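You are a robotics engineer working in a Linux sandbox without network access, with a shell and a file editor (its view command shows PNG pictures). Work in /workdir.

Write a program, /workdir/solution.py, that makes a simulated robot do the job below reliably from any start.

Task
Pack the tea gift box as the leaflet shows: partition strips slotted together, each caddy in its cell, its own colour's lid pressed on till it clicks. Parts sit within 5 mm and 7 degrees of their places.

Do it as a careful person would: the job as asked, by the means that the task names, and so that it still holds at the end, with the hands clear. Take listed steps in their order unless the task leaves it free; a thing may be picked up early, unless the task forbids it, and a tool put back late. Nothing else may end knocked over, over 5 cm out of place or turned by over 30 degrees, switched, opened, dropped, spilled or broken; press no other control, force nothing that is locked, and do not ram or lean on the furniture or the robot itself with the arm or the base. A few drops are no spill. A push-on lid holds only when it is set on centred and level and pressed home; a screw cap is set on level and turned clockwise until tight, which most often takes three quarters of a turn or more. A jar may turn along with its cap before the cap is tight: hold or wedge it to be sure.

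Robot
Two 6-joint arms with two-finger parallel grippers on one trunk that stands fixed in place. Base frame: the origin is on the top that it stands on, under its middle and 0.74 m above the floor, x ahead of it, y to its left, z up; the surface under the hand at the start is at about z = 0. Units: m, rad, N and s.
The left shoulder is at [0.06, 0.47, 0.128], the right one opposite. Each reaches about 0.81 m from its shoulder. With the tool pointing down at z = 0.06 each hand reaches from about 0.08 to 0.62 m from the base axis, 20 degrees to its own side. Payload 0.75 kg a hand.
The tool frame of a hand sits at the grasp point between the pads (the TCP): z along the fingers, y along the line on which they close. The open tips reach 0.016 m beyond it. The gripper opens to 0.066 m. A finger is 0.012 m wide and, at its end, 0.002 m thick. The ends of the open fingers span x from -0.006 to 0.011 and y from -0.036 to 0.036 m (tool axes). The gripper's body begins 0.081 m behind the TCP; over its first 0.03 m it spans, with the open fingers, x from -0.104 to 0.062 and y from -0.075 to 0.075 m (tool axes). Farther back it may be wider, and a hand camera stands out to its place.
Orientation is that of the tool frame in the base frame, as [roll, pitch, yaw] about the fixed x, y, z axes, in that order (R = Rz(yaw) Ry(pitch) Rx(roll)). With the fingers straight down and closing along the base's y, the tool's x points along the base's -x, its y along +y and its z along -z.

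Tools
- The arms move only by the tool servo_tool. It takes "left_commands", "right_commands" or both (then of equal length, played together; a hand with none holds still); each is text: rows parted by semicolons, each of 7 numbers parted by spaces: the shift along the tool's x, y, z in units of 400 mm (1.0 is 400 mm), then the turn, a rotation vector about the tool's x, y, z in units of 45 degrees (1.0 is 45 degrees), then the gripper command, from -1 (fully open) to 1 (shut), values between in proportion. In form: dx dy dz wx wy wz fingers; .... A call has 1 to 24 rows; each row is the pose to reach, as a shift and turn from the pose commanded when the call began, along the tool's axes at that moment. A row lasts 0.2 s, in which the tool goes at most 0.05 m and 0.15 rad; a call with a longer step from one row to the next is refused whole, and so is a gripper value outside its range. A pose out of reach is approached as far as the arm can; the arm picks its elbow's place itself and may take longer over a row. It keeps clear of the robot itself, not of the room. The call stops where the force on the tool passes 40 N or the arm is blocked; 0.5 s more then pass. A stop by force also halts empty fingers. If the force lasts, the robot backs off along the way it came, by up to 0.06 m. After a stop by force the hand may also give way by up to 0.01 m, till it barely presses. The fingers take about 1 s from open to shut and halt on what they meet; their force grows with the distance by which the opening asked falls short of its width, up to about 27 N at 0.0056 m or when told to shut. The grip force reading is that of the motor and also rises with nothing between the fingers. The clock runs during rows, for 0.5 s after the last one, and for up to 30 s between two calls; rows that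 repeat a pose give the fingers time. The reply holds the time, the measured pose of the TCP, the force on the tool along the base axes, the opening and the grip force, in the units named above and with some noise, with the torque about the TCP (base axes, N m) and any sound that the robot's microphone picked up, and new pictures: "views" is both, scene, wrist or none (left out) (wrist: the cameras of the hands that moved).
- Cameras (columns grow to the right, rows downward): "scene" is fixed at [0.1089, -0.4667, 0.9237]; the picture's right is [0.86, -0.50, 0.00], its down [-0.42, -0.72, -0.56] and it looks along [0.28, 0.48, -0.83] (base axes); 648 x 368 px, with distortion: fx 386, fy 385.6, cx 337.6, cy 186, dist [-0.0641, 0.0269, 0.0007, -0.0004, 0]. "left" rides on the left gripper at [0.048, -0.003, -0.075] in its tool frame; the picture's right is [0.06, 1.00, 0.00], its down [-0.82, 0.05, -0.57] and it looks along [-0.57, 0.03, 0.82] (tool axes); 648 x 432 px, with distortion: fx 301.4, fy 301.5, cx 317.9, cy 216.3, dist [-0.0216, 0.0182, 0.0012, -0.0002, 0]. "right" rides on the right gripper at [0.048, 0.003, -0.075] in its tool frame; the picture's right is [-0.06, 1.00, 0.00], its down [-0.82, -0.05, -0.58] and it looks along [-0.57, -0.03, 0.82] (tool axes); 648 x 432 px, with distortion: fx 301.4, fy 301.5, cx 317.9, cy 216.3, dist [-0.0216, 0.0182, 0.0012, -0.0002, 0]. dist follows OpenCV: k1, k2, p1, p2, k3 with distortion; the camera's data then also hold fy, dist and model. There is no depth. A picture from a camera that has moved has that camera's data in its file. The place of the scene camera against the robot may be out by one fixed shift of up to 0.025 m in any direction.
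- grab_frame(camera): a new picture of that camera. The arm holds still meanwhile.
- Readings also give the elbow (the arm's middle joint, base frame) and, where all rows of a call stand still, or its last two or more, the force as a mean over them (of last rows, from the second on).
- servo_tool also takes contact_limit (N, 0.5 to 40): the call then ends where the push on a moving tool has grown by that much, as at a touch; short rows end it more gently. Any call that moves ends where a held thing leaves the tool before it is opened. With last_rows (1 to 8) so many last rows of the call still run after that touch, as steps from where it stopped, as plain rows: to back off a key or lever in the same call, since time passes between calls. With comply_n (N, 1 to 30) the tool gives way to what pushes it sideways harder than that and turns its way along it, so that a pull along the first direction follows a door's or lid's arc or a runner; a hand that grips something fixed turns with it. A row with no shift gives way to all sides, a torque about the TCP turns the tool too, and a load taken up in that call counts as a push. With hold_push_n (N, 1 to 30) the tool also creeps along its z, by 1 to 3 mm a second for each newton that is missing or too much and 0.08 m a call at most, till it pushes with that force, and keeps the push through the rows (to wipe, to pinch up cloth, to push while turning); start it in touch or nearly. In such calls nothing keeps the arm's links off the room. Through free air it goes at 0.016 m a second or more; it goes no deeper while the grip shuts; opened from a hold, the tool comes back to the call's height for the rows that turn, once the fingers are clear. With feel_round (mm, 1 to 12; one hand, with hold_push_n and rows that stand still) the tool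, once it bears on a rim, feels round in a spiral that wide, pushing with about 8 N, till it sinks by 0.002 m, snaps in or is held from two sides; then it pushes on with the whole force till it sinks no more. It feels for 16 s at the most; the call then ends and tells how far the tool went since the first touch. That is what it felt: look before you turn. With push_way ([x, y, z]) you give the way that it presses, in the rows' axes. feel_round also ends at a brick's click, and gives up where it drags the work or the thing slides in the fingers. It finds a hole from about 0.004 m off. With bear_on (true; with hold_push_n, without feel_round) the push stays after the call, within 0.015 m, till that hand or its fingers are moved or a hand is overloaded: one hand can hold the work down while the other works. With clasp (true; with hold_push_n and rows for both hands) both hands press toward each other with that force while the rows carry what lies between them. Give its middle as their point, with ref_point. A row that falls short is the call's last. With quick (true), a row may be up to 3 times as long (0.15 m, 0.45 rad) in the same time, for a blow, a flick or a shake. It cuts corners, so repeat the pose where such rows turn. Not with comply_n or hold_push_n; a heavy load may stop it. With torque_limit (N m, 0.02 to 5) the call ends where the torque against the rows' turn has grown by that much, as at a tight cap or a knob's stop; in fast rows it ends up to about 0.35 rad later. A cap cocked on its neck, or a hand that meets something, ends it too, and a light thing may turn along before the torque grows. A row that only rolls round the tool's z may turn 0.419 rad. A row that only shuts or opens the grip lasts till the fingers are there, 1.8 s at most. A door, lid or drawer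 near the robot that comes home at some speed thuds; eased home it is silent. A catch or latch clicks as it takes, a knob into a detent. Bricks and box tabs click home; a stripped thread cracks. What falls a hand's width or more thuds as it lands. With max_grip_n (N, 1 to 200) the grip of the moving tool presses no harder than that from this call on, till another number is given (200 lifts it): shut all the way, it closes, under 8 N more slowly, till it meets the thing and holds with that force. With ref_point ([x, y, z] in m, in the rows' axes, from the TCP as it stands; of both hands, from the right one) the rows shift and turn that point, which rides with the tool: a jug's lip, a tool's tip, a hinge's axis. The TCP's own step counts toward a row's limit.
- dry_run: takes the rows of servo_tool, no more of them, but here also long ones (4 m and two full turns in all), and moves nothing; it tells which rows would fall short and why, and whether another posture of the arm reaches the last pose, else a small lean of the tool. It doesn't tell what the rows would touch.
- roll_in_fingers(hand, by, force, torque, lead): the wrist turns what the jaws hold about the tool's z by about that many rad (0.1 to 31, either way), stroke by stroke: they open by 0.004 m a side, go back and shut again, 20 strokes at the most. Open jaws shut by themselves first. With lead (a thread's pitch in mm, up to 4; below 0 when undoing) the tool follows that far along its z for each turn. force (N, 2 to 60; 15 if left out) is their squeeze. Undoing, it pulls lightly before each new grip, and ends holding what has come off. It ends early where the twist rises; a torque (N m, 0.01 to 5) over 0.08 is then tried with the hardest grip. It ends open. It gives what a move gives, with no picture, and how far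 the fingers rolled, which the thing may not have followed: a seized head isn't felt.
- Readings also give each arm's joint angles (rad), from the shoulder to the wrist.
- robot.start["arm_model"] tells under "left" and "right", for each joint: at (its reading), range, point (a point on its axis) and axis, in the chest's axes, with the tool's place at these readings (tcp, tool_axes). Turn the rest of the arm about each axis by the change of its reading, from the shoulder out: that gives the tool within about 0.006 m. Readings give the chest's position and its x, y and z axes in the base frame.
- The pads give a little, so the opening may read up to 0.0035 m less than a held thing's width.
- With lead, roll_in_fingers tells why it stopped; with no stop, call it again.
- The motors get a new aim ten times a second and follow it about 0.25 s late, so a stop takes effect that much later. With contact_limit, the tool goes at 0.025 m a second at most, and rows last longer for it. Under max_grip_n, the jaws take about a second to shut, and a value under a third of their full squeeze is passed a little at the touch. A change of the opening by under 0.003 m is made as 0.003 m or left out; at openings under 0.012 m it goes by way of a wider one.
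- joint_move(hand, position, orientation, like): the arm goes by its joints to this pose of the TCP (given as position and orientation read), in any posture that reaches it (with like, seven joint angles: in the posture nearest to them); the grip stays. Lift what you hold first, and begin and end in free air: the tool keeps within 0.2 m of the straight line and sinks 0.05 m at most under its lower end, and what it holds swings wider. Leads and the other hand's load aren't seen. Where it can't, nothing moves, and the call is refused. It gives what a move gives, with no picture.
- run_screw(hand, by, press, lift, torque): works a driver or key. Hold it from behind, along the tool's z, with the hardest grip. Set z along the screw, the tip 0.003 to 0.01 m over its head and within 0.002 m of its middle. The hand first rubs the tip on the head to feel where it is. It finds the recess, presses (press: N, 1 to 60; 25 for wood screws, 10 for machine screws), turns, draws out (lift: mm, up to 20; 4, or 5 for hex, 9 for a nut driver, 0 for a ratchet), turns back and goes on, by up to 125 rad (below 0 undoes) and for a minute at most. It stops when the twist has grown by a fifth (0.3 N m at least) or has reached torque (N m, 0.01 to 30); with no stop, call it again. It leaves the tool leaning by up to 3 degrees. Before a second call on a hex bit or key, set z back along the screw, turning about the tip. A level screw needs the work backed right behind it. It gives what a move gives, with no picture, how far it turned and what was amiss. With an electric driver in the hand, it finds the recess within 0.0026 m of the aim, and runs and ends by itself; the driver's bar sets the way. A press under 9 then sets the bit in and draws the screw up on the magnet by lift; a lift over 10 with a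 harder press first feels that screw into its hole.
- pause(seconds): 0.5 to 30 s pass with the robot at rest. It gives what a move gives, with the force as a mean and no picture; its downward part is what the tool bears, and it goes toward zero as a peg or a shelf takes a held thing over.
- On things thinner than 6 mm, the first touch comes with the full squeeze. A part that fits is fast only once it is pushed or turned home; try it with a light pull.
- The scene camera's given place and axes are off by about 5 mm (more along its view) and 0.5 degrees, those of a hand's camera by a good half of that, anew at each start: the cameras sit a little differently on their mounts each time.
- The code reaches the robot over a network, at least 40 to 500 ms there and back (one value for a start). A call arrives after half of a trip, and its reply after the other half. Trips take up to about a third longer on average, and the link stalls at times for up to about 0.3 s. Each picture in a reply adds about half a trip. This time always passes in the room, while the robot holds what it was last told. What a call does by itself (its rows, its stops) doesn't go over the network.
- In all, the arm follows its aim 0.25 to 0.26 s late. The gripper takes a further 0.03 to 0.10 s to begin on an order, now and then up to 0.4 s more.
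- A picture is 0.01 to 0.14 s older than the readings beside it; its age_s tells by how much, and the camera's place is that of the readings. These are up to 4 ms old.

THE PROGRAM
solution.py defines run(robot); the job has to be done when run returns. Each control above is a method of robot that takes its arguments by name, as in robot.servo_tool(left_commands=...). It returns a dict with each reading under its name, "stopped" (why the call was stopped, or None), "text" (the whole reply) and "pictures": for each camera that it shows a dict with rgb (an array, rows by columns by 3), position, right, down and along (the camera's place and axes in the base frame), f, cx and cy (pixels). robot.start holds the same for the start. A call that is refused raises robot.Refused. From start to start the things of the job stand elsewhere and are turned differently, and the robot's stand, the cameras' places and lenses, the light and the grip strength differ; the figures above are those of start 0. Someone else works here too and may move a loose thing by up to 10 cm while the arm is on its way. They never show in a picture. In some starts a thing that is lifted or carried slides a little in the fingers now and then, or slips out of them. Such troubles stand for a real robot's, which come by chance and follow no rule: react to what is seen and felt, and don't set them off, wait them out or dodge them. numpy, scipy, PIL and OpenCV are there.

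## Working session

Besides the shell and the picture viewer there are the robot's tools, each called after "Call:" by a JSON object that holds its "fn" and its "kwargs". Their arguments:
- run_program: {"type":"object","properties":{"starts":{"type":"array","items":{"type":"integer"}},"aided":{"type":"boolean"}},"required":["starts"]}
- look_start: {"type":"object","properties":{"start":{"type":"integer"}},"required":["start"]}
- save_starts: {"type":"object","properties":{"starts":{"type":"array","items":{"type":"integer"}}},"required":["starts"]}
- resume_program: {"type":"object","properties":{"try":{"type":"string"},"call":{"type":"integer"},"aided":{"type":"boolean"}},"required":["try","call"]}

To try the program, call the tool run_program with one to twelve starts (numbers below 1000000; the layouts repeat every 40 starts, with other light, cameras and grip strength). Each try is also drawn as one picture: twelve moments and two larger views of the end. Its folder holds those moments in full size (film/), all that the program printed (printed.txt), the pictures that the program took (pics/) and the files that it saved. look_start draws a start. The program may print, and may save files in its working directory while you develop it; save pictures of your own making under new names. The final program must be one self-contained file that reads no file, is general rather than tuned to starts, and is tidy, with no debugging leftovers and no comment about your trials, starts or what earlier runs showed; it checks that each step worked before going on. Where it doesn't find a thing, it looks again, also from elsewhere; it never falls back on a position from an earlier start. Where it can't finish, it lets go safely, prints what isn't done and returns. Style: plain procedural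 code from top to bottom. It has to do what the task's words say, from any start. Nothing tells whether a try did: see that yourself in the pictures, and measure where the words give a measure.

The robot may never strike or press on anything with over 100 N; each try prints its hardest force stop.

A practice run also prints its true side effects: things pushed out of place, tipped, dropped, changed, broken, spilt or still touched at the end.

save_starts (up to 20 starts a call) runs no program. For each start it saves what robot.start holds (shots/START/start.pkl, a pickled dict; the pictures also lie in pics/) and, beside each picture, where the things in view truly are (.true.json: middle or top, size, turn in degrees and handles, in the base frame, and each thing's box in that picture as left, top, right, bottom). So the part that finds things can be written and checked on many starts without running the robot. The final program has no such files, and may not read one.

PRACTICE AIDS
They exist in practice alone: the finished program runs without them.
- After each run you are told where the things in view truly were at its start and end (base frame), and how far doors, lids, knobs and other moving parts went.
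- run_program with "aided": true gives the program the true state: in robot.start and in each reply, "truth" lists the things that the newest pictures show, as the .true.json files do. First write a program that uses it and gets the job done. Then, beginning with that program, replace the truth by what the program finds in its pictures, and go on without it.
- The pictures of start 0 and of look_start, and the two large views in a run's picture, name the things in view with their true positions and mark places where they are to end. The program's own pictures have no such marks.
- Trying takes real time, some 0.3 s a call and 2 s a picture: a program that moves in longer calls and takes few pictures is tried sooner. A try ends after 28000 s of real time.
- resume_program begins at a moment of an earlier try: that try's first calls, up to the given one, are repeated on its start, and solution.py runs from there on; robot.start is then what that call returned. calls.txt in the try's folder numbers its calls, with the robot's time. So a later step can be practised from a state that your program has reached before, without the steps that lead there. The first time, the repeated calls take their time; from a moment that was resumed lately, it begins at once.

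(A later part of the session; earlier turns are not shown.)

```bash
cd /workdir/dev; cat s/50_move.py
```

```text
# ---------------------------------------------------------------- moving

def make_arm(robot, name):
    errors = np.r_[np.zeros(13), SHOULDER[name] - 0.375 * X, np.zeros(6)]
    arm = Record(robot=robot, name=name, side=1 if name == "left" else -1, errors=errors, first_errors=errors.copy(),
                 spread=np.diag(ERROR_SPREAD ** 2), sightings={}, gains=np.ones(3), reply=robot.start,
                 fingers=-1.0, held=None, grip=None, heard="", snags=[], bias=np.zeros(6), way=np.zeros(6), command=None, adrift=True)
    arm.aim = inverse(read_pose(arm, arm.reply))
    return arm


def tool_pose(arm):
    return true_pose(arm.errors, inverse(read_pose(arm, arm.reply)))


def opening(arm):
    return arm.reply[arm.name + "_gripper_width"]


def push(arm):
    """The force with which the tool bears down."""
    return arm.reply[arm.name + "_contact_force"][2]


def droop(q):
    """What a joint's aim needs on top to hold the arm up against gravity."""
    upper, fore = np.sin(q[..., 1:2] + 0.2), np.sin(q[..., 1:2] + q[..., 2:3])
    return -(upper * [0, 15, 0, 0, 0, 0] + fore * [0, 11, 8.5, 0, 0, 0]) * MM


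def friction(q):
    """By how much each joint trails its aim; the shoulder's share grows with its load."""
    return FRICTION_LAG + np.sin(q[..., 1:2] + 0.2) * [0, 7 * MM, 0, 0, 0, 0]


def take(arm, reply):
    arm.reply = reply
    arm.heard += str(reply.get("heard", ""))


def reset_command(arm):
    """Rows count from the commanded pose, which a stop leaves inexact: command it outright, in free air."""
    if arm.adrift:
        pose = forward(arm.aim + droop(arm.aim))
        take(arm, arm.robot.joint_move(hand=arm.name, position=(pose[:3, 3] + SHOULDER[arm.name]).tolist(),
                                       orientation=Rotation.from_matrix(pose[:3, :3]).as_euler("xyz").tolist()))
        arm.command, arm.adrift = pose, False


def play(arm, aims, leads, look=False):
    """Send the joints through these angles, each with its lead on top. Gives False where the arm was stopped."""
    poses = forward(aims + leads + droop(aims))
    for first in range(0, len(poses), 24):
        batch = poses[first:first + 24]
        steps = (gap(batch, arm.command).reshape(-1, 2, 3) @ arm.command[:3, :3]) / [[0.4], [45 * DEG]]
        rows = ";".join(" ".join(f"{value:.6f}" for value in [*step.ravel(), arm.fingers]) for step in steps)
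        views = "wrist" if look and first + 24 >= len(poses) else "none"
        take(arm, arm.robot.servo_tool(**{arm.name + "_commands": rows}, views=views))
        if arm.reply["stopped"] or any("out of reach" in key for key in arm.reply):
            arm.command = read_pose(arm, arm.reply)
            arm.aim, arm.way, arm.adrift = inverse(arm.command), np.zeros(6), True
            note("STOP", arm.reply["stopped"], [key for key in arm.reply if "reach" in key])
            check_load(arm)
            return False
        arm.command, arm.aim = batch[-1], aims[first + len(batch) - 1]
        check_load(arm)
    return True


def check_load(arm):
    if arm.held and opening(arm) < HALF[arm.held.kind][0] * 0.8:
        arm.held.pose, arm.held.last_seen, arm.held = None, tool_pose(arm) @ arm.grip, None
        raise Trouble("it slipped out of the fingers")


def between(arm, start, goal, step):
    """Tool poses from start to goal on a straight line, turning the way that the wrist allows."""
    ends = []
    for pose in (start, goal):
        heading, pitch, roll = Rotation.from_matrix(pose[:3, :3] @ np.diag([-1.0, 1, -1])).as_euler("ZYX")
        waist, *_, twist = joints_for(arm, pose)
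        ends.append(np.r_[pose[:3, 3], waist - twist + wrapped(heading - waist + twist), -pitch, roll])
    change = ends[1] - ends[0]
    count = int(max(norm(change[:3]) / step, norm(change[3:]) / min(0.11, 4 * step))) + 1
    path = ends[0] + np.arange(1, count + 1)[:, None] / count * change
    return pointing(path[:, :3], *path[:, 3:].T)


def wrapped(angle):
    return (angle + np.pi) % (2 * np.pi) - np.pi


def move(arm, *goals, step=0.03, look=False):
    """Move the tool through these poses; each joint's aim leads by its friction in the way it is going."""
    poses = [true_pose(arm.errors, arm.aim)]
    for goal in goals:
        poses.extend(between(arm, poses[-1], goal, step))
    aims = joints_for(arm, np.array(poses[1:] + poses[-1:]))
    ways, mark = [], arm.aim
    for aim in aims:
        going = np.abs(aim - mark) > 1.5 * MM
        arm.way, mark = np.where(going, np.sign(aim - mark), arm.way), np.where(going, aim, mark)
        ways.append(arm.way)
    return play(arm, aims, ways * friction(aims), look)


def rise(arm, height, step=0.01):
    move(arm, raised(true_pose(arm.errors, arm.aim), height), step=step)


def descend(arm, goal, entry):
    """Lower the tool to a pose in steps, each of which corrects the command by what the last one missed.

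    Just over the height at which something may be in the way, the tool lingers till it is well in line.
    Gives how far above the pose it has stayed.
    """
    offset, limits = np.zeros(6), np.array([4 * MM, 4 * MM, 9 * MM, DEG, DEG, DEG])

    def step_to(height):
        free = move(arm, nudged(raised(goal, height), offset), step=0.006)
        miss = gap(raised(goal, height), tool_pose(arm))
        offset[:] = np.clip(offset + np.clip(0.7 * miss, -limits / 3, limits / 3), -limits, limits)
        return miss, free and push(arm) < 11

    for count, height in enumerate(entry + np.linspace(0.009, 0.004, 8)):
        miss, free = step_to(height)
        if count and ((norm(miss[:2]) < 0.7 * MM and abs(miss[2]) < 2.5 * MM) or not free):
            break
    note("hover", count, miss / [MM, MM, MM, DEG, DEG, DEG], offset / [MM, MM, MM, DEG, DEG, DEG])
    for height in np.linspace(max(entry - 0.005, 0), 0, int(entry / 0.016) + 2)[int(entry < 0.008):]:
        for _ in range(4):
            miss, free = step_to(height)
            if miss[2] > (-2.5 if height else -1.2) * MM or not free:
                break
        if miss[2] < -3 * MM:
            break
    note("down", gap(goal, tool_pose(arm)) / [MM, MM, MM, DEG, DEG, DEG], push(arm), offset[:3] / MM)
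    return height - miss[2]


def spread_fingers(arm, width):
    """Let the fingers go to a width along with the next move. A width of zero grips."""
    arm.fingers = float(np.clip(1 - 2 * width / FULL_OPENING, -1, 1))


def set_fingers(arm, width):
    """Open or shut the fingers with the arm at rest."""
    spread_fingers(arm, width)
    play(arm, np.tile(arm.aim, (3, 1)), arm.way * friction(arm.aim))
```

```bash
cd /workdir/dev; cat s/60_things.py
```

```text
# ---------------------------------------------------------------- finding the parts

def is_strip(thing):
    return thing.kind.endswith("strip")


def arc(radius, height, angles, contrast):
    """Points of a circle about the z axis; the inside is toward the middle of the thing."""
    out = np.stack([np.cos(angles), np.sin(angles), 0 * angles], -1)
    points = radius * out + np.asarray(height)[..., None] * Z
    return edge_points(points, np.cross(Z, out), -unit(points), contrast)


def graze_angles(radius, eye):
    """The direction of the eye from the z axis, and how far round a cylinder it sees each way."""
    return (np.arctan2(eye[..., 1:2], eye[..., 0:1]),
            np.arccos(np.minimum(radius / np.maximum(norm(eye[..., :2], axis=-1, keepdims=True), MM), 1)))


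def rim_outline(radius, height, rounding, eye, contrast, count, near=None):
    """The arc of a cylinder's rounded end that belongs to its silhouette, or else the near one."""
    toward, graze = graze_angles(radius, eye)
    spots, end = (np.arange(count) + 0.5) / count * 2 - 1, np.sign(height)
    near = (eye[..., 2:] - height) * end < 0 if near is None else near
    outline = arc(radius - rounding, height - end * rounding,
                  np.where(near, toward + graze * spots, toward + np.pi + (np.pi - graze) * spots), contrast)
    out = unit(np.cross(outline[..., 3:6], outline[..., :3] - eye[..., None, :]))
    outline[..., :3] -= rounding * out * np.sign((out * outline[..., 6:9]).sum(-1, keepdims=True))
    return outline


def side_outline(radius, low, high, eye, contrast, count):
    toward, graze = graze_angles(radius, eye)
    heights = np.linspace(low, high, count + 2)[1:-1]
    sides = np.concatenate([arc(radius, heights, toward + side * graze + 0 * heights, contrast) for side in (-1, 1)], -2)
    sides[..., 3:6] = Z
    return sides


def round_outline(thing, eye, count):
    """The edges of a caddy or a lid for one or many eyes, and which of them each eye can see."""
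    radius, _, half = HALF[thing.kind]
    paint = np.array(PAINT[thing.colour], float)
    tint = unit(paint - paint.mean()) if np.ptp(paint) > 30 else ANY
    beside = norm(eye[..., :2], axis=-1, keepdims=True) > radius * 1.15
    if thing.kind == "lid":
        parts = [(rim_outline(radius, -half, MM, eye, tint, count), beside | (eye[..., 2:] < -half)),
                 (side_outline(radius, -half, half, eye, tint, count // 6), beside),
                 (rim_outline(radius, half, MM, eye, tint, count), beside | (eye[..., 2:] > half))]
        # On its caddy, a lid's lower rim does not show.
        parts = parts[int(thing.pose is not None and in_box(thing.pose[:3, 3])):]
    else:
        shoulder, facing = half - NECK_HEIGHT, unit(eye - half * Z)[..., 2:]
        on_neck = tint if tint.any() else unit(paint - NECK_PAINT)
        circle = (np.arange(2 * count) + 0.5) * np.pi / count + 0 * eye[..., :1]
        parts = [(rim_outline(radius, -half, 2 * MM, eye, tint, count), beside | (facing < 0)),
                 (side_outline(radius, -half, shoulder, eye, tint, count // 2), beside),
                 (rim_outline(radius, shoulder, 0.0, eye, tint, count, near=True), beside & (eye[..., 2:] < shoulder + 0.02)),
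                 (rim_outline(NECK_RADIUS, half, MM, eye, ANY, count), beside & (facing < 0.25) & (facing > -0.5)),
                 (rim_outline(NECK_RADIUS + MM, shoulder - 0.7 * MM, 0.0, eye, -on_neck, count, near=True), beside & (facing > 0.5)),
                 (arc(SEAL_RADIUS, half, circle, on_neck), facing > 0.25)]
    return (np.concatenate([part for part, _ in parts], axis=-2),
            np.concatenate([np.broadcast_to(shown, part.shape[:-1]) for part, shown in parts], axis=-1))


def outline_of(thing, eye):
    if is_strip(thing):
        return block_outline(-HALF[thing.kind], HALF[thing.kind], eye, WARMER, 0.002)
    outline, shown = round_outline(thing, eye, 24)
    return outline[shown]


def solid_of(thing):
    return thing.pose, HALF[thing.kind], not is_strip(thing)


def balance(arm, views):
    """The gains that give the mat its known colour in this hand's pictures."""
    colours = []
    for view in views:
        pixels, _ = project(view, grid_lines(view.camera[:3, 3])[:, :3] + [0.01, 0.01, 0])
        colours.append(lookup(view.image, pixels[lookup(view.free, pixels)]))
    colours = np.concatenate(colours)
    for _ in range(2):
        colours = colours[norm(colours - np.median(colours, axis=0), axis=1) < 40]
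    arm.gains[:] = MAT_PAINT / np.median(colours, axis=0)


def likeness(rgb, colour):
    """How well balanced pixels match one of the paints, from 0 to 1."""
    light = rgb.mean(-1)
    chroma = rgb / (light[..., None] + 5)
    chroma -= chroma.mean(-1, keepdims=True)
    strength = norm(chroma, axis=-1)
    if colour in ("white", "black"):
        shade = (light - 100) / 50 if colour == "white" else (135 - light) / 65
        return np.clip(shade, 0, 1) * np.clip(2 - strength / 0.07, 0, 1)
    paint = np.array(PAINT[colour]) / np.mean(PAINT[colour]) - 1
    angle = np.arccos(np.clip(chroma @ unit(paint) / (strength + 1e-6), -1, 1))
    return np.exp(-(angle / (15 * DEG)) ** 2) * np.clip(4 * strength / norm(paint) - 1.5, 0, 1)


def edge_maps(view):
    """For each of eight directions, where the picture has an edge across it within a few pixels."""
    if not hasattr(view, "edges"):
        soft = cv2.GaussianBlur(view.image, (0, 0), 0.9)
        dx, dy = (cv2.Sobel(soft, -1, *order, scale=0.5) for order in ((1, 0), (0, 1)))
        across = [norm(dx * np.cos(angle) + dy * np.sin(angle), axis=-1) for angle in np.arange(8) * np.pi / 8]
        view.edges = np.stack([cv2.dilate(np.uint8(np.clip((across[k] - 1.5 * across[k - 4] - 6) / 20, 0, 1) * 255),
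                                          np.ones((5, 5))) for k in range(8)], -1)
    return view.edges


def edge_at(view, pixels, facing):
    """How much of an edge there is at these pixels, facing these ways (rad)."""
    edges = edge_maps(view)
    row, column = np.moveaxis(np.clip(pixels[..., ::-1] + 0.5, 0, np.subtract(edges.shape[:2], 1)).astype(int), -1, 0)
    return edges[row, column, np.round(facing * 8 / np.pi).astype(int) % 8] / 255


def in_view(view, points):
    """The pixels and depths of points, and which of them are in the picture and near enough to judge."""
    pixels, depth = project(view, points)
    return pixels, depth, lookup(view.free, pixels) & (depth > 0.02) & (norm(points - view.camera[:3, 3], axis=-1) < 0.5)


def paint_match(thing, poses, views, solids):
    """The mean likeness of the pixels on a thing at each of these poses, and how much of it is in sight."""
    radius, _, half = HALF[thing.kind]
    inside = np.array([[0.4, 0, 0.5], [-0.4, 0, 0.5], [0, 0.4, 0.5], [0, -0.4, 0.5]]) if thing.kind == "lid" \
        else np.array([[0, 0, -0.7], [0, 0, -0.2], [0, 0, 0.3], [0, 0, 0.95]])
    points = apply(poses, inside * [radius, radius, half])
    total, count = np.zeros(len(poses)), np.zeros(len(poses))
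    for view in views:
        pixels, _, shown = in_view(view, points)
        shown[shown] = ~hidden(solids, view.camera[:3, 3], points[shown])
        match = np.zeros(shown.shape)
        match[shown] = likeness(lookup(view.image, pixels[shown]) * view.gains, thing.colour)
        total, count = total + match.sum(1), count + shown.sum(1)
    return total / (count + 0.5), count / len(inside)


def edge_match(thing, poses, views):
    """The share of a round thing's outline that lies near fitting edges, at each of these poses."""
    total, count = np.zeros(len(poses)), np.zeros(len(poses))
    for view in views:
        near = in_view(view, poses[:, :3, 3])[2]
        turn, place = poses[near, :3, :3], poses[near, :3, 3]
        outline, shown = round_outline(thing, np.einsum("ni,nij->nj", view.camera[:3, 3] - place, turn), 6)
        pixels, _ = project(view, apply(poses[near], outline[..., :3]))
        along = project(view, apply(poses[near], outline[..., :3] + 1e-4 * outline[..., 3:6]))[0] - pixels
        shown = shown & lookup(view.free, pixels)
        total[near] += (edge_at(view, pixels, np.arctan2(along[..., 0], -along[..., 1])) * shown).sum(1)
        count[near] += shown.sum(1)
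    return total / (count + 5)


def promise(kind, spots, colours, views):
    """For each colour, how much each spot looks like a thing of this kind: its paint between two edges."""
    radius, _, half = HALF[kind]
    middles = spots + (ground(spots) + min(radius, half))[:, None] * Z
    angles = np.arange(16) * np.pi / 8
    ring = np.stack([np.cos(angles), np.sin(angles), 0 * angles], -1)
    width, paint, count = np.zeros(len(spots)), np.zeros((len(colours), len(spots))), np.full(len(spots), 0.5)
    for view in views:
        pixels, _, shown = in_view(view, middles)
        sight = unit(middles[shown] - view.camera[:3, 3])[:, None]
        across = ring @ view.camera[:3, :3].T
        rim = middles[shown, None] + radius * unit(across - sight * (across * sight).sum(-1, keepdims=True))
        edges = edge_at(view, project(view, rim)[0], angles)
        width[shown] += np.minimum(edges[:, :8], edges[:, 8:]).max(1)
        rgb = lookup(view.image, pixels[shown]) * view.gains
        paint[:, shown] += [likeness(rgb, colour) for colour in colours]
        count += shown
    return (0.15 + width / count) * paint / count


def off_mat(places):
    """The signed distance from the mat's border, and the way outward."""
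    middle = (MAT_LOW + MAT_HIGH)[:2] / 2
    beyond = np.abs(places[..., :2] - middle) - (MAT_HIGH[:2] - middle)
    outward = np.sign(places[..., :2] - middle) * (beyond == beyond.max(-1, keepdims=True))
    return beyond.max(-1), outward


def in_box(places):
    return np.all(np.abs(places[..., :2]) < BOX[:2], axis=-1)


def ground(places):
    return np.select([in_box(places), off_mat(places)[0] < 0], [FLOOR, MAT_TOP], 0.0)


def with_axis(places, heading, tilt):
    """Poses whose z axis tilts from the vertical toward a heading."""
    return frame(places, about(2, heading) @ about(1, tilt))


def resting_poses(kind, spots):
    """The ways in which a round thing may rest at these spots: level, astride the mat's border, or lying."""
    radius, _, half = HALF[kind]
    beyond, outward = off_mat(spots)
    border = np.abs(beyond - 0.01) < 0.018
    poses = [frame(spots + (ground(spots) + half)[:, None] * Z),
             with_axis(spots[border] + (half + 0.0045) * Z, np.arctan2(outward[border, 1], outward[border, 0]), 14 * DEG)]
    if kind == "caddy":
        poses += [with_axis(spots + (ground(spots) + radius)[:, None] * Z, heading, 90 * DEG)
                  for heading in np.arange(24) * 15 * DEG]
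    return np.concatenate(poses)


def find_cut_face(thing, pose, view):
    """Shift a strip sideways to where a view shows its mottled top edge; the score tells how well that stands out."""
    _, length, height = HALF[thing.kind]
    across, along = np.meshgrid(np.arange(-9, 9.1, 0.5) * MM, np.arange(-length, length, MM), indexing="ij")
    pixels, _, shown = in_view(view, apply(pose, np.stack([across, along, 0 * across + height], -1)))
    light = np.log(sample(view.image, pixels).mean(-1)[:, shown.all(0)] + 10)
    changes = np.c_[np.abs(light[:, 4:] - light[:, :-4]), np.zeros((len(light), 9))]
    mottle = np.convolve(np.median(changes, axis=1), np.full(7, 1 / 7), "same")
    return Record(pose=pose @ frame(across[np.argmax(mottle), 0] * X), share=0.0, count=0,
                  score=0.85 - (np.percentile(mottle, 30) + 0.01) / (mottle.max() + 0.01))


def mottle_along(thing, poses, view):
    """The pattern along a strip's top edge at each of these poses; zero where one of them leaves the picture."""
    _, length, height = HALF[thing.kind]
    along = np.arange(-length - 0.008, length + 0.008, MM)
    pixels, depth = project(view, apply(poses, np.stack([0 * along, along, 0 * along + height], -1)))
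    shown = np.all((pixels > 4) & (pixels < np.subtract(view.free.shape[::-1], 4)), axis=-1) & (depth > 0.02)
    light = np.log(sample(view.image, pixels).mean(-1) + 10)
    return np.clip(cv2.GaussianBlur(light, (9, 1), 1) - cv2.GaussianBlur(light, (33, 1), 4), -0.15, 0.15) * shown.all(0)


def find_droop(thing, grip, view):
    """A held strip may sink and droop about the pads: its pose in the tool frame, by the pattern it had at rest."""
    droop, slide = np.reshape(np.meshgrid(np.arange(-3, 14, 0.25), np.arange(-1, 1.1, 0.5) * MM), (2, -1, 1))
    pivots = PAD + slide * grip[:3, 1] - 0.3 * MM * np.maximum(droop, 0) * grip[:3, 2]
    grips = frame(pivots, about(1, np.sign(PAD[0] - grip[0, 3]) * droop[:, 0] * DEG)) @ frame(-PAD) @ grip
    now = mottle_along(thing, grips, view) * (thing.mottle != 0)
    match = unit(now) @ unit(thing.mottle * (now[0] != 0))
    best = np.argmax(match)
    note("droop", droop[best, 0], slide[best, 0] / MM, match[best])
    return grips[best] if match[best] > 0.45 and droop[best, 0] > 2 else grip


def measure_strip(thing, pose, views, solids):
    """Find a standing strip near a pose; in its holder, views from the side also tell where its ends are."""
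    if not in_box(pose[:3, 3]):
        prior = loosely([MM, 4 * MM, 0.2 * MM], [0.1 * DEG, 0.5 * DEG, 0.5 * DEG])
        pose = align(views, partial(outline_of, thing), pose, prior, (12, 9, 6, 4, 3, 2), solids).pose
    return Record(pose=pose, score=max(find_cut_face(thing, pose, view).score for view in views))


def near_to(pose, views):
    return [view for view in views if norm(view.camera[:3, 3] - pose[:3, 3]) < 0.5]


def levelled(thing, pose):
    """The nearest pose in which a round thing stands or lies level; outside the box it rests on the ground."""
    radius, _, half = HALF[thing.kind]
    standing, axis, place = abs(pose[2, 2]) > 0.7, pose[:3, 2], pose[:3, 3]
    sink = 0.0 if in_box(place) else ground(place) + (half if standing else radius) - place[2]
    return nudged(pose, np.r_[sink * Z, np.cross(axis, unit(axis * (Z if standing else X + Y)))])


def refine(thing, pose, views, solids, reaches=(6, 4, 3, 2)):
    """Fit a resting caddy's or lid's pose to the views; the score tells how well outline and paint agree."""
    views, astride = near_to(pose, views), -0.002 < off_mat(pose[:3, 3])[0] < 0.038
    prior = loosely([0.01, 0.01, 0.003 if astride else 0.0005], [0.12 if astride else 0.01] * 2 + [0.2])
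    fit = align(views, partial(outline_of, thing), pose if astride else levelled(thing, pose), prior, reaches, solids)
    paint = paint_match(thing, fit.pose[None], views, solids)[0][0]
    fit.score = fit.share * fit.count / (fit.count + 15) * min(1, 0.2 + 1.3 * paint)
    return fit


def neck_match(pose, views, solids):
    """How sharply the views show the edges of a caddy's neck and seal where this pose has them, from 0 to 1."""
    half = HALF["caddy"][2]

    def neck(eye):
        seal = arc(SEAL_RADIUS, half, np.arange(20 * (unit(eye - half * Z)[2] > 0.25)) * np.pi / 10, ANY)
        return np.r_[side_outline(NECK_RADIUS, half - NECK_HEIGHT, half, eye, ANY, 5),
                     rim_outline(NECK_RADIUS, half, MM, eye, ANY, 20), seal]

    body = pose @ frame(-NECK_HEIGHT / 2 * Z), HALF["caddy"] - NECK_HEIGHT / 2 * Z - MM, True
    sharpness = [np.zeros(10)]
    for view in near_to(pose, views):
        outline = seen_from(pose, neck, view.camera[:3, 3])
        *_, miss, strength = find_edges(view, outline[~hidden(solids + [body], view.camera[:3, 3], outline[:, :3])], 2)
        sharpness.append(np.minimum(strength / 25, 1) * (np.abs(miss) < 1.2))
    return np.concatenate(sharpness).mean()


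def refine_either_way(thing, pose, views, solids, reaches=(6, 4, 3, 2)):
    """As refine, but a caddy may have its neck at the other end; one that shows no neck scores less."""
    def reversed_fit(start, shift):
        return refine(thing, start @ frame(-shift * Z, about(0, np.pi)), views, solids, reaches)

    fit = refine(thing, pose, views, solids, reaches)
    if thing.kind == "lid":
        return fit
    fit = max(fit, reversed_fit(pose, 0.0), key=lambda fit: fit.score + 0.04 * fit.pose[2, 2])
    # The painted body of a lying caddy looks the same either way round, with its shadow for a neck.
    fits = [fit] + ([reversed_fit(fit.pose, NECK_HEIGHT)] if abs(pose[2, 2]) < 0.5 else [])
    necks = [neck_match(other.pose, views, solids) * (other.score >= 0.7 * fit.score) for other in fits]
    fit = fits[np.argmax(necks)]
    fit.score *= np.interp(max(necks), [0, 0.4, 1], [0.4, 1, 1.4])
    return fit


def candidates(thing, spots, views, solids):
    """The few best fits of a round thing at these spots."""
    poses = resting_poses(thing.kind, spots)
    scores = edge_match(thing, poses, views) * (0.3 + paint_match(thing, poses, views, [])[0])
    fits, enough = [], 0.6 * scores.max(initial=0)
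    while len(fits) < 4 and scores.max(initial=0) > enough:
        best = poses[np.argmax(scores)]
        fits.append(refine_either_way(thing, best, views, solids))
        scores[(norm(poses[:, :3, 3] - best[:3, 3], axis=1) < 0.025) & (np.abs(poses[:, :3, 2] @ best[:3, 2]) > 0.7)] = 0
    return fits


def locate(things, views, solids):
    """Search the table for these caddies and lids. The best fits take their places first; the rest get None."""
    x, y = np.meshgrid(np.arange(-0.40, 0.27, 0.004), np.arange(-0.52, 0.52, 0.004))
    spots = np.stack([x, y, 0 * x], -1).reshape(-1, 3)
    spots = spots[distance_to(solids, spots + 0.02 * Z) > 0.015]
    fits = []
    for kind in ("caddy", "lid"):
        group = [thing for thing in things if thing.kind == kind]
        for thing, scores in zip(group, promise(kind, spots, [thing.colour for thing in group], views) if group else ()):
            best = np.argsort(-scores)[:600 if thing.colour in ("white", "black") else 120]
            fits += [(fit, thing) for fit in candidates(thing, spots[best[scores[best] > 0.02]], views, solids)]
            thing.pose = None
    taken = []
    for fit, thing in sorted(fits, key=lambda pair: -pair[0].score):
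        if thing.pose is None and fit.score > 0.4 and distance_to(taken, np.r_[fit.pose[:2, 3], 0.012]) > 0.012:
            thing.pose, thing.score = fit.pose, fit.score
            taken.append(solid_of(thing))


def read_leaflet(views):
    """The colours in the leaflet's view from above (back row first, left to right), and the leaflet as a solid."""
    face = frame(LEAFLET_FOOT * X, about(1, np.arctan(LEAFLET_SLOPE)))
    up, left = np.meshgrid(np.arange(0.0, 0.12, 0.002), np.arange(-0.36, 0.16, 0.002), indexing="ij")
    points = apply(face, np.stack([0 * up, left, up], -1))
    paint, count = np.zeros(up.shape + (len(PAINT),)), np.full(up.shape + (1,), 0.1)
    for view in views:
        pixels, _, shown = in_view(view, points)
        paint[shown] += np.transpose([likeness(lookup(view.image, pixels[shown]) * view.gains, name) for name in PAINT])
        count[shown] += 1
    paint = cv2.GaussianBlur(paint / count, (0, 0), 3)
    cells = np.round(np.array([(row, column) for row in (1, 0) for column in (3, 2, 1, 0)]) * PLAN_PITCH / 0.002).astype(int)
    discs = np.stack([np.roll(paint, -cell, (0, 1)) for cell in cells], 2)[:-cells[0, 0], :-cells[0, 1]]
    at = np.unravel_index(np.argmax(discs.max(2).sum(-1)), discs.shape[:2])
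    cell, colour = linear_sum_assignment(-discs[at])
    middle = left[at] + 1.5 * PLAN_PITCH - PLAN_OFFSET
    half = np.array([0.12, LEAFLET_SIZE[0] / 2, LEAFLET_SIZE[1] / 2])
    return ([list(PAINT)[k] for k in colour], discs[at][cell, colour].min(),
            (face @ frame([half[0], middle, half[2]]), half, False))
```

```bash
cd /workdir/dev; cat s/70_plan.py s/90_main.py; cat x_dev.py ed.py
```

```text
# ---------------------------------------------------------------- planning

def stand_pose(arm, stand):
    x, y, z, heading, lean = stand
    return pointing(np.array([x, arm.side * y, z]) - SHOULDER[arm.name] + arm.errors[13:16], arm.side * heading * DEG, lean * DEG)


def solids(world, *without):
    """All that may hide something or be in the way, but for the table and the mat."""
    things = [thing for thing in world.things if thing.pose is not None and not any(thing is other for other in without)]
    return world.fixed + box_walls(world.box) + [solid_of(thing) for thing in things]


def loose_parts(world):
    return [thing for thing in world.things if thing.pose is not None and not thing.done and not is_strip(thing)]


def hiders(world, thing):
    """What may hide a part; a lid is not hidden by the caddy that it covers."""
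    return solids(world, thing, part(world, "caddy", thing.colour) if thing.kind == "lid" else None)


def hand_points(width):
    """Points on the outside of the fingers, of the gripper's body and of its camera."""
    back, across, outer, side = np.meshgrid(np.array([0, 6, 13, 21, 30, 40, 51, 63, 80]) * MM, [-1, 0, 1], [0, 1], [-1, 1])
    taper = np.minimum(back, 0.063)
    fingers = np.stack([PAD[0] + across * (0.0052 + (0.17 + 0.17 * outer) * taper),
                        side * (width / 2 + outer * (0.0025 + 0.42 * taper)), TIP - back], -1)
    body = np.stack(np.meshgrid(np.linspace(-0.106, 0.064, 7), np.linspace(-0.077, 0.077, 6), [-0.078, -0.14]), -1)
    return np.r_[fingers.reshape(-1, 3), body.reshape(-1, 3), [[0.067, y, -0.062] for y in (-0.022, 0, 0.022)]]


def part_points(thing):
    """Points on the rims of a part, in its own frame."""
    a, b, c = HALF[thing.kind]
    if is_strip(thing):
        return np.stack(np.meshgrid([-a, a], np.linspace(-b, b, 9), [-c, c]), -1).reshape(-1, 3)
    return np.concatenate([arc(a, height, np.arange(12) * np.pi / 6, ANY)[:, :3] for height in (-c, c)])


def clearance(poses, points, obstacles):
    """How far points that ride with the poses stay from the obstacles, the mat and the table (up to 30 mm)."""
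    points = apply(poses, points)
    nearest = np.minimum(points[..., 2] - np.where(off_mat(points)[0] < 0.003, MAT_TOP, 0), 0.03)
    for pose, half, is_round in obstacles:
        reach = np.abs(pose[:3, :3]) @ half + 0.03
        near = np.all(np.abs(points - pose[:3, 3]) < reach, axis=-1)
        nearest[near] = np.minimum(nearest[near], distance_to([(pose, half, is_round)], points[near]))
    return nearest.min(-1)


def grasps_of(thing):
    """Tool poses in a part's frame, by way of holding and by heading; the part looks the same from each heading."""
    lean, ahead, above = np.transpose(GRASPS[thing.kind])
    ways = pointing(np.c_[ahead, 0 * ahead, above] * MM, 0.0, lean * DEG) @ frame(-PAD)
    headings = np.array([-90, 90]) if is_strip(thing) else np.arange(24) * 15
    return frame(turn=about(2, headings * DEG)) @ ways[:, None]


def headroom(thing, pose):
    """How far a part at this pose has to rise to be carried over the others."""
    return max(CARRY_HEIGHT - apply(pose, part_points(thing))[:, 2].min(), 0.025)


def viewpoint(tool, lift):
    """A tool pose raised, and drawn back as far as it leans, so that its camera still sees what it points at."""
    return shifted(tool, lift * (Z + np.maximum(-tool[..., 2, :1], 0) * unit(tool[..., :3, 0] * [1, 1, 0])))


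def grasp_costs(arm, thing, pose, obstacles, needed):
    """How awkward each grasp of a part at this pose is for an arm; inf where it leaves less room than is needed."""
    tools = pose @ grasps_of(thing)
    tilt, roll = np.arccos(np.clip(-tools[..., 2, 2], -1, 1)), np.arcsin(np.abs(tools[..., 2, 1]).clip(0, 1))
    cost = (tilt / 0.6) ** 2 + (roll / 0.15) ** 2 + (norm((tools - pose)[..., :2, 3], axis=-1) / 0.03) ** 2
    for snag in arm.snags:
        cost += 6 * np.exp(-norm(gap(snag, tools) / np.repeat([0.03, 0.4], 3), axis=-1) ** 2)
    possible = (tilt < (32 if in_box(pose[:3, 3]) else 72) * DEG) & (roll < 32 * DEG)
    stops = np.stack([tools, viewpoint(tools, VIEW_HEIGHT), raised(tools, headroom(thing, pose))])
    possible[possible] = in_reach(arm, stops[:, possible]).all(0)
    q = joints_for(arm, stops[:, possible])
    strain = 10 * np.maximum(0.75 - q[..., 2], 0) ** 2 + 10 * np.maximum(0.6 - q[..., 4], 0) ** 2 \
        + (q[..., 3] / 2.5) ** 2 + (q[..., 5] / 2.8) ** 4 + 25 * np.maximum(1 - body_room(q) / 0.03, 0) ** 2
    room = clearance(raised(stops[:2, possible], 3 * MM), hand_points(SPREAD_FINGERS[thing.kind]), obstacles).min(0)
    cost[possible] += np.where(room > needed, strain.max(0) + 12 * np.maximum(1 - room / 0.008, 0) ** 2, np.inf)
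    return np.where(possible, cost, np.inf)


def stages_for(world, thing):
    """Free places where a part can be set down to be taken anew; a lying caddy may also be laid there."""
    x, y = np.meshgrid(np.arange(-0.25, 0.1, 0.05), np.arange(-0.35, 0.36, 0.05))
    spots = np.stack([x, y, 0 * x], -1).reshape(-1, 3)
    spots = spots[(distance_to(solids(world, thing), spots + 0.01 * Z) > 0.042) & (np.abs(off_mat(spots)[0]) > 0.028)]
    radius, _, half = HALF[thing.kind]
    stages = [frame(spots + (ground(spots) + half)[:, None] * Z)]
    if thing.pose[2, 2] < 0.5 and thing.kind == "caddy":
        roomy = spots[np.argsort(norm(spots - thing.pose[:3, 3], axis=1) - 3 * np.minimum(
            distance_to(solids(world, thing), spots), np.abs(off_mat(spots)[0]) + 0.04))[:5]]
        stages += [with_axis(roomy + (ground(roomy) + radius)[:, None] * Z, heading, 90 * DEG)
                   for heading in np.arange(8) * 45 * DEG]
    return np.concatenate(stages)


def plan_move(world, thing, goal, needed=2 * MM):
    """The first move on a part's easiest way to the goal: the arm, its grasp and the part's next pose; or None."""
    obstacles, grasps = solids(world, thing), grasps_of(thing)

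    def costs_at(poses):
        return np.array([[grasp_costs(arm, thing, pose, obstacles, needed) for arm in world.arms] for pose in poses])

    poses = np.array([thing.pose, goal])
    costs = costs_at(poses)
    for _ in range(24 * np.isfinite(costs[0]).any()):
        if len(poses) == 2 and costs.min(-1).sum(0).min() > 8 and not is_strip(thing):
            stages = stages_for(world, thing)
            poses, costs = np.r_[poses, stages], np.r_[costs, costs_at(stages)]
        easiest = costs.min(-1).reshape(len(poses), -1)
        distance = norm(poses[:, None, :3, 3] - poses[None, :, :3, 3], axis=-1)
        exposed = np.clip(1 + off_mat(poses[:, :3, 3])[0] / 0.08, 0, 1.5)     # a caddy may roll off the mat there
        moves = easiest[:, None] + easiest[None] + 5 + (5 * distance + 3 * exposed)[..., None]
        onward = np.where(np.arange(len(poses)) == 1, 0, np.inf)
        for _ in range(3):
            onward = np.minimum(onward, (moves.min(-1) + onward).min(1))
        total = moves[0] + onward[:, None]
        if not np.isfinite(total.min()):
            break
        stop, hand, way = np.unravel_index(np.argmin(total), costs.shape[:3])
        arm, (first, last) = world.arms[hand], np.argmin(costs[[0, stop], hand, way], axis=-1)
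        grasp, leaving = grasps[way, first], poses[stop] @ grasps[way, last]
        lifted = raised(thing.pose @ grasp, headroom(thing, thing.pose))
        if not plan_route(world, arm, stand_pose(arm, REST_STAND), viewpoint(thing.pose @ grasp, VIEW_HEIGHT)):
            costs[0, hand, way, first] = np.inf
        elif not plan_route(world, arm, lifted, raised(leaving, headroom(thing, poses[stop])), thing, inv(grasp)):
            costs[stop, hand, way, last] = np.inf
            costs[0, hand, way] += 1
        else:
            return Record(thing=thing, arm=arm, grasp=grasp, stop=leaving @ inv(grasp))
    return None


def plan_clearing(world, thing):
    """A move that takes the nearest loose neighbour out of a part's way; or None."""
    def distance(pose, other):
        return norm((pose - other)[:2, 3])

    for other in sorted(loose_parts(world), key=lambda other: distance(other.pose, thing.pose)):
        if other is not thing and distance(other.pose, thing.pose) < 0.1:
            stages = [stage for stage in stages_for(world, other) if stage[2, 2] > 0.5 and distance(stage, thing.pose) > 0.12]
            stages.sort(key=lambda stage: distance(stage, other.pose) - 2 * distance_to(solids(world, other), stage[:3, 3]))
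            for stage in stages[:3]:
                plan = plan_move(world, other, stage)
                if plan:
                    return plan
    return None


def routes_between(arm, start, goal):
    """Ways from one tool pose to another, as lists of poses: straight, higher up, drawn back, or joint by joint."""
    yield [goal]
    top = max(start[2, 3], goal[2, 3])
    lifted = [[raised(pose, top + lift - pose[2, 3]) for pose in (start, goal)] for lift in (0, 0.03, 0.06, 0.12)]
    for ends in lifted[:3]:
        yield ends + [goal]
    straight = between(arm, start, goal, 0.01)
    for lift in (0, 0.04):
        for back in (0.05, 0.1, 0.2, -0.05):
            yield [shifted(straight[len(straight) // 2], np.array([-back, 0, lift])), goal]
    for ends in [[start, goal]] + lifted:
        yield list(true_pose(arm.errors, np.linspace(*joints_for(arm, np.array(ends)), 12))) + [goal]


def plan_route(world, arm, start, goal, load=None, grip=None):
    """Poses that lead the hand and its load to a goal, in reach and as clear of everything as may be."""
    points = hand_points(2 * HALF[load.kind][0] if load else FULL_OPENING)
    if load:
        points = np.r_[points, apply(grip, part_points(load))]
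    best = (-0.008, None)
    for route in routes_between(arm, start, goal):
        poses = np.concatenate([start[None]] + [between(arm, a, b, 0.012) for a, b in zip([start] + route, route)])
        q = joints_for(arm, poses)
        if in_reach(arm, poses[3:]).all() and np.abs(np.diff(q, axis=0)).max() < 0.2:
            room = np.minimum(clearance(poses, points, solids(world, load)), body_room(q) - 0.01)
            gain = 0.0005 * np.arange(len(room))
            margin = (room - np.minimum(0.015, np.minimum(room[0] + gain, room[-1] + gain[::-1]))).min()
            best = max(best, (margin, route), key=lambda found: found[0])
            if margin > -MM:
                break
    return best[1]


# ---------------------------------------------------------------- the job

def make_world(robot):
    strips = [(kind, "card", frame([x, 0, MAT_TOP + HALF[kind][2]])) for kind in HOLDERS for x in HOLDERS[kind]]
    rounds = [(kind, colour, None) for kind in ("caddy", "lid") for colour in PAINT]
    things = [Record(kind=kind, colour=colour, pose=pose, last_seen=np.eye(4), searches=0, clicked=False, done=False)
              for kind, colour, pose in strips + rounds]
    return Record(arms=[make_arm(robot, name) for name in SHOULDER], things=things, fixed=holder_blocks(), box=np.eye(4))


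def part(world, kind, colour):
    return next(thing for thing in world.things if (thing.kind, thing.colour) == (kind, colour))


def steps_of(world):
    """The parts in the order of the leaflet's steps; each is given its place in the box."""
    height = FLOOR + HALF["long strip"][2]
    places = [frame(height * Z)] + [frame([0, y * PITCH, height], about(2, 90 * DEG)) for y in (0, 1, -1)]
    steps = [thing for thing in world.things if is_strip(thing)]
    for x, colours in ((PITCH / 2, world.layout[:4]), (-PITCH / 2, world.layout[4:])):
        for kind, above in (("caddy", 0), ("lid", LID_SEAT)):
            steps += [part(world, kind, colour) for colour in colours]
            places += [frame([x, (1.5 - k) * PITCH, FLOOR + HALF["caddy"][2] + above]) for k in range(4)]
    for thing, place in zip(steps, places):
        thing.place = place
    return steps


def can_begin(world, thing, earlier):
    """A step needs all strips before it, and a lid needs its caddy."""
    return all(other.done for other in earlier if is_strip(other) or other.colour == thing.colour)


def withdraw(world):
    """Put down whatever is held and park both hands."""
    for arm in world.arms:
        try:
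            clear_hands(world)
            go(world, arm, stand_pose(arm, REST_STAND))
        except (Trouble, arm.robot.Refused) as trouble:
            print(f"The {arm.name} hand could not be parked: {trouble}")
            if arm.held:
                descend(arm, raised(tool_pose(arm), -tool_pose(arm)[2, 3]), 0.0)
                let_go(arm, None)


def run(robot):
    world = make_world(robot)
    try:
        survey(world)
        steps = steps_of(world)
        for count, thing in enumerate(steps):
            if can_begin(world, thing, steps[:count]):
                bring(world, thing)
    except (Trouble, Hopeless, robot.Refused) as trouble:
        print(f"Cannot go on: {trouble}")
    withdraw(world)
    undone = [f"{thing.colour} {thing.kind}" for thing in world.things if not thing.done]
    print("Not done: " + ", ".join(undone) if undone else "The box is packed.")
import sys, pickle, json, os, time as _t
sys.path.insert(0,'/workdir/dev'); import rec
np.set_printoptions(linewidth=200,suppress=True,precision=1)
LOG=[None,None]
def note(*a):
    if LOG[0] is None: LOG[0]=open('log.txt','w')
    print(f"[{LOG[1].n if LOG[1] else 0}]",*[f"{x:.3g}" if isinstance(x,float) else x for x in a],file=LOG[0],flush=True)
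def describe(p):
    h,pi,r=Rotation.from_matrix(p[:3,:3]@np.diag([-1.,1,-1])).as_euler('ZYX',degrees=True)
    return f"({p[0,3]*1e3:.0f},{p[1,3]*1e3:.0f},{p[2,3]*1e3:.0f} h{h:.0f} l{-pi:.0f} r{r:.0f})"
def save_world(world,k,n):
    arms=world.arms; keep=[(a.robot,a.reply) for a in arms]
    for a in arms: a.robot=None; a.reply={x:y for x,y in a.reply.items() if x!='pictures'}
    pickle.dump((world,n),open(f'w{k:02d}.pkl','wb'))
    for a,(r,p) in zip(arms,keep): a.robot=r; a.reply=p
def run(robot):
    try: run_(robot)
    except Exception as e:
        import traceback; note('CRASH',repr(e)); traceback.print_exc(file=LOG[0]); LOG[0].flush()
def run_(robot):
    cfg=json.load(open('/workdir/dev/cfg.json'))
    robot=rec.Rec(robot); LOG[1]=robot
    if robot.start['time']>0:
        world,robot.n=pickle.load(open(cfg['resume'],'rb'))
        for a in world.arms: a.robot=robot
        first=int(cfg['resume'][-6:-4])
    else:
        world=make_world(robot); survey(world); first=0
        if cfg.get('flip'):
            keep=[t for t in world.things[4:12] if abs(t.pose[2,2])<.5][:1]
            for t in keep: t.pose=t.pose@frame(-NECK_HEIGHT*Z,about(0,np.pi))
            cfg['skip']=[k for k,t in enumerate(steps_of(world)) if k>3 and t is not keep[0]]
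    for k,thing in enumerate(steps_of(world)):
        if k<first or k in cfg.get('skip',[]): continue
        save_world(world,k,robot.n)
        if k>=cfg.get('last',99): break
        note('STEP',k,thing.kind,thing.colour,'t',max(a.reply['time'] for a in world.arms),'cpu',_t.process_time())
        bring(world,thing)
        if not thing.done: note('CRASH','not done'); withdraw(world); return
    save_world(world,20,robot.n); note('DONE','t',max(a.reply['time'] for a in world.arms),'cpu',_t.process_time())
    withdraw(world)
def sub(p,a,b,n=1):
    p=p if p.endswith('.py') else [f for f in __import__('glob').glob('/workdir/dev/s/*.py') if f.split('/')[-1].startswith(p)][0]
    s=open(p).read(); assert s.count(a)>=1,(p,a); open(p,'w').write(s.replace(a,b) if n==0 else s.replace(a,b,n))
def func(p,name,new):
    import re,glob
    p=[f for f in glob.glob('/workdir/dev/s/*.py') if f.split('/')[-1].startswith(p)][0]
    s=open(p).read(); a=s.index(f'def {name}('); m=re.search(r'\n\n\n(?=def |# ---|class )',s[a:]); b=a+m.start() if m else len(s.rstrip())
    open(p,'w').write(s[:a]+new.strip('\n')+s[b:] if new.strip() else s[:a]+s[b:].lstrip('\n'))
```

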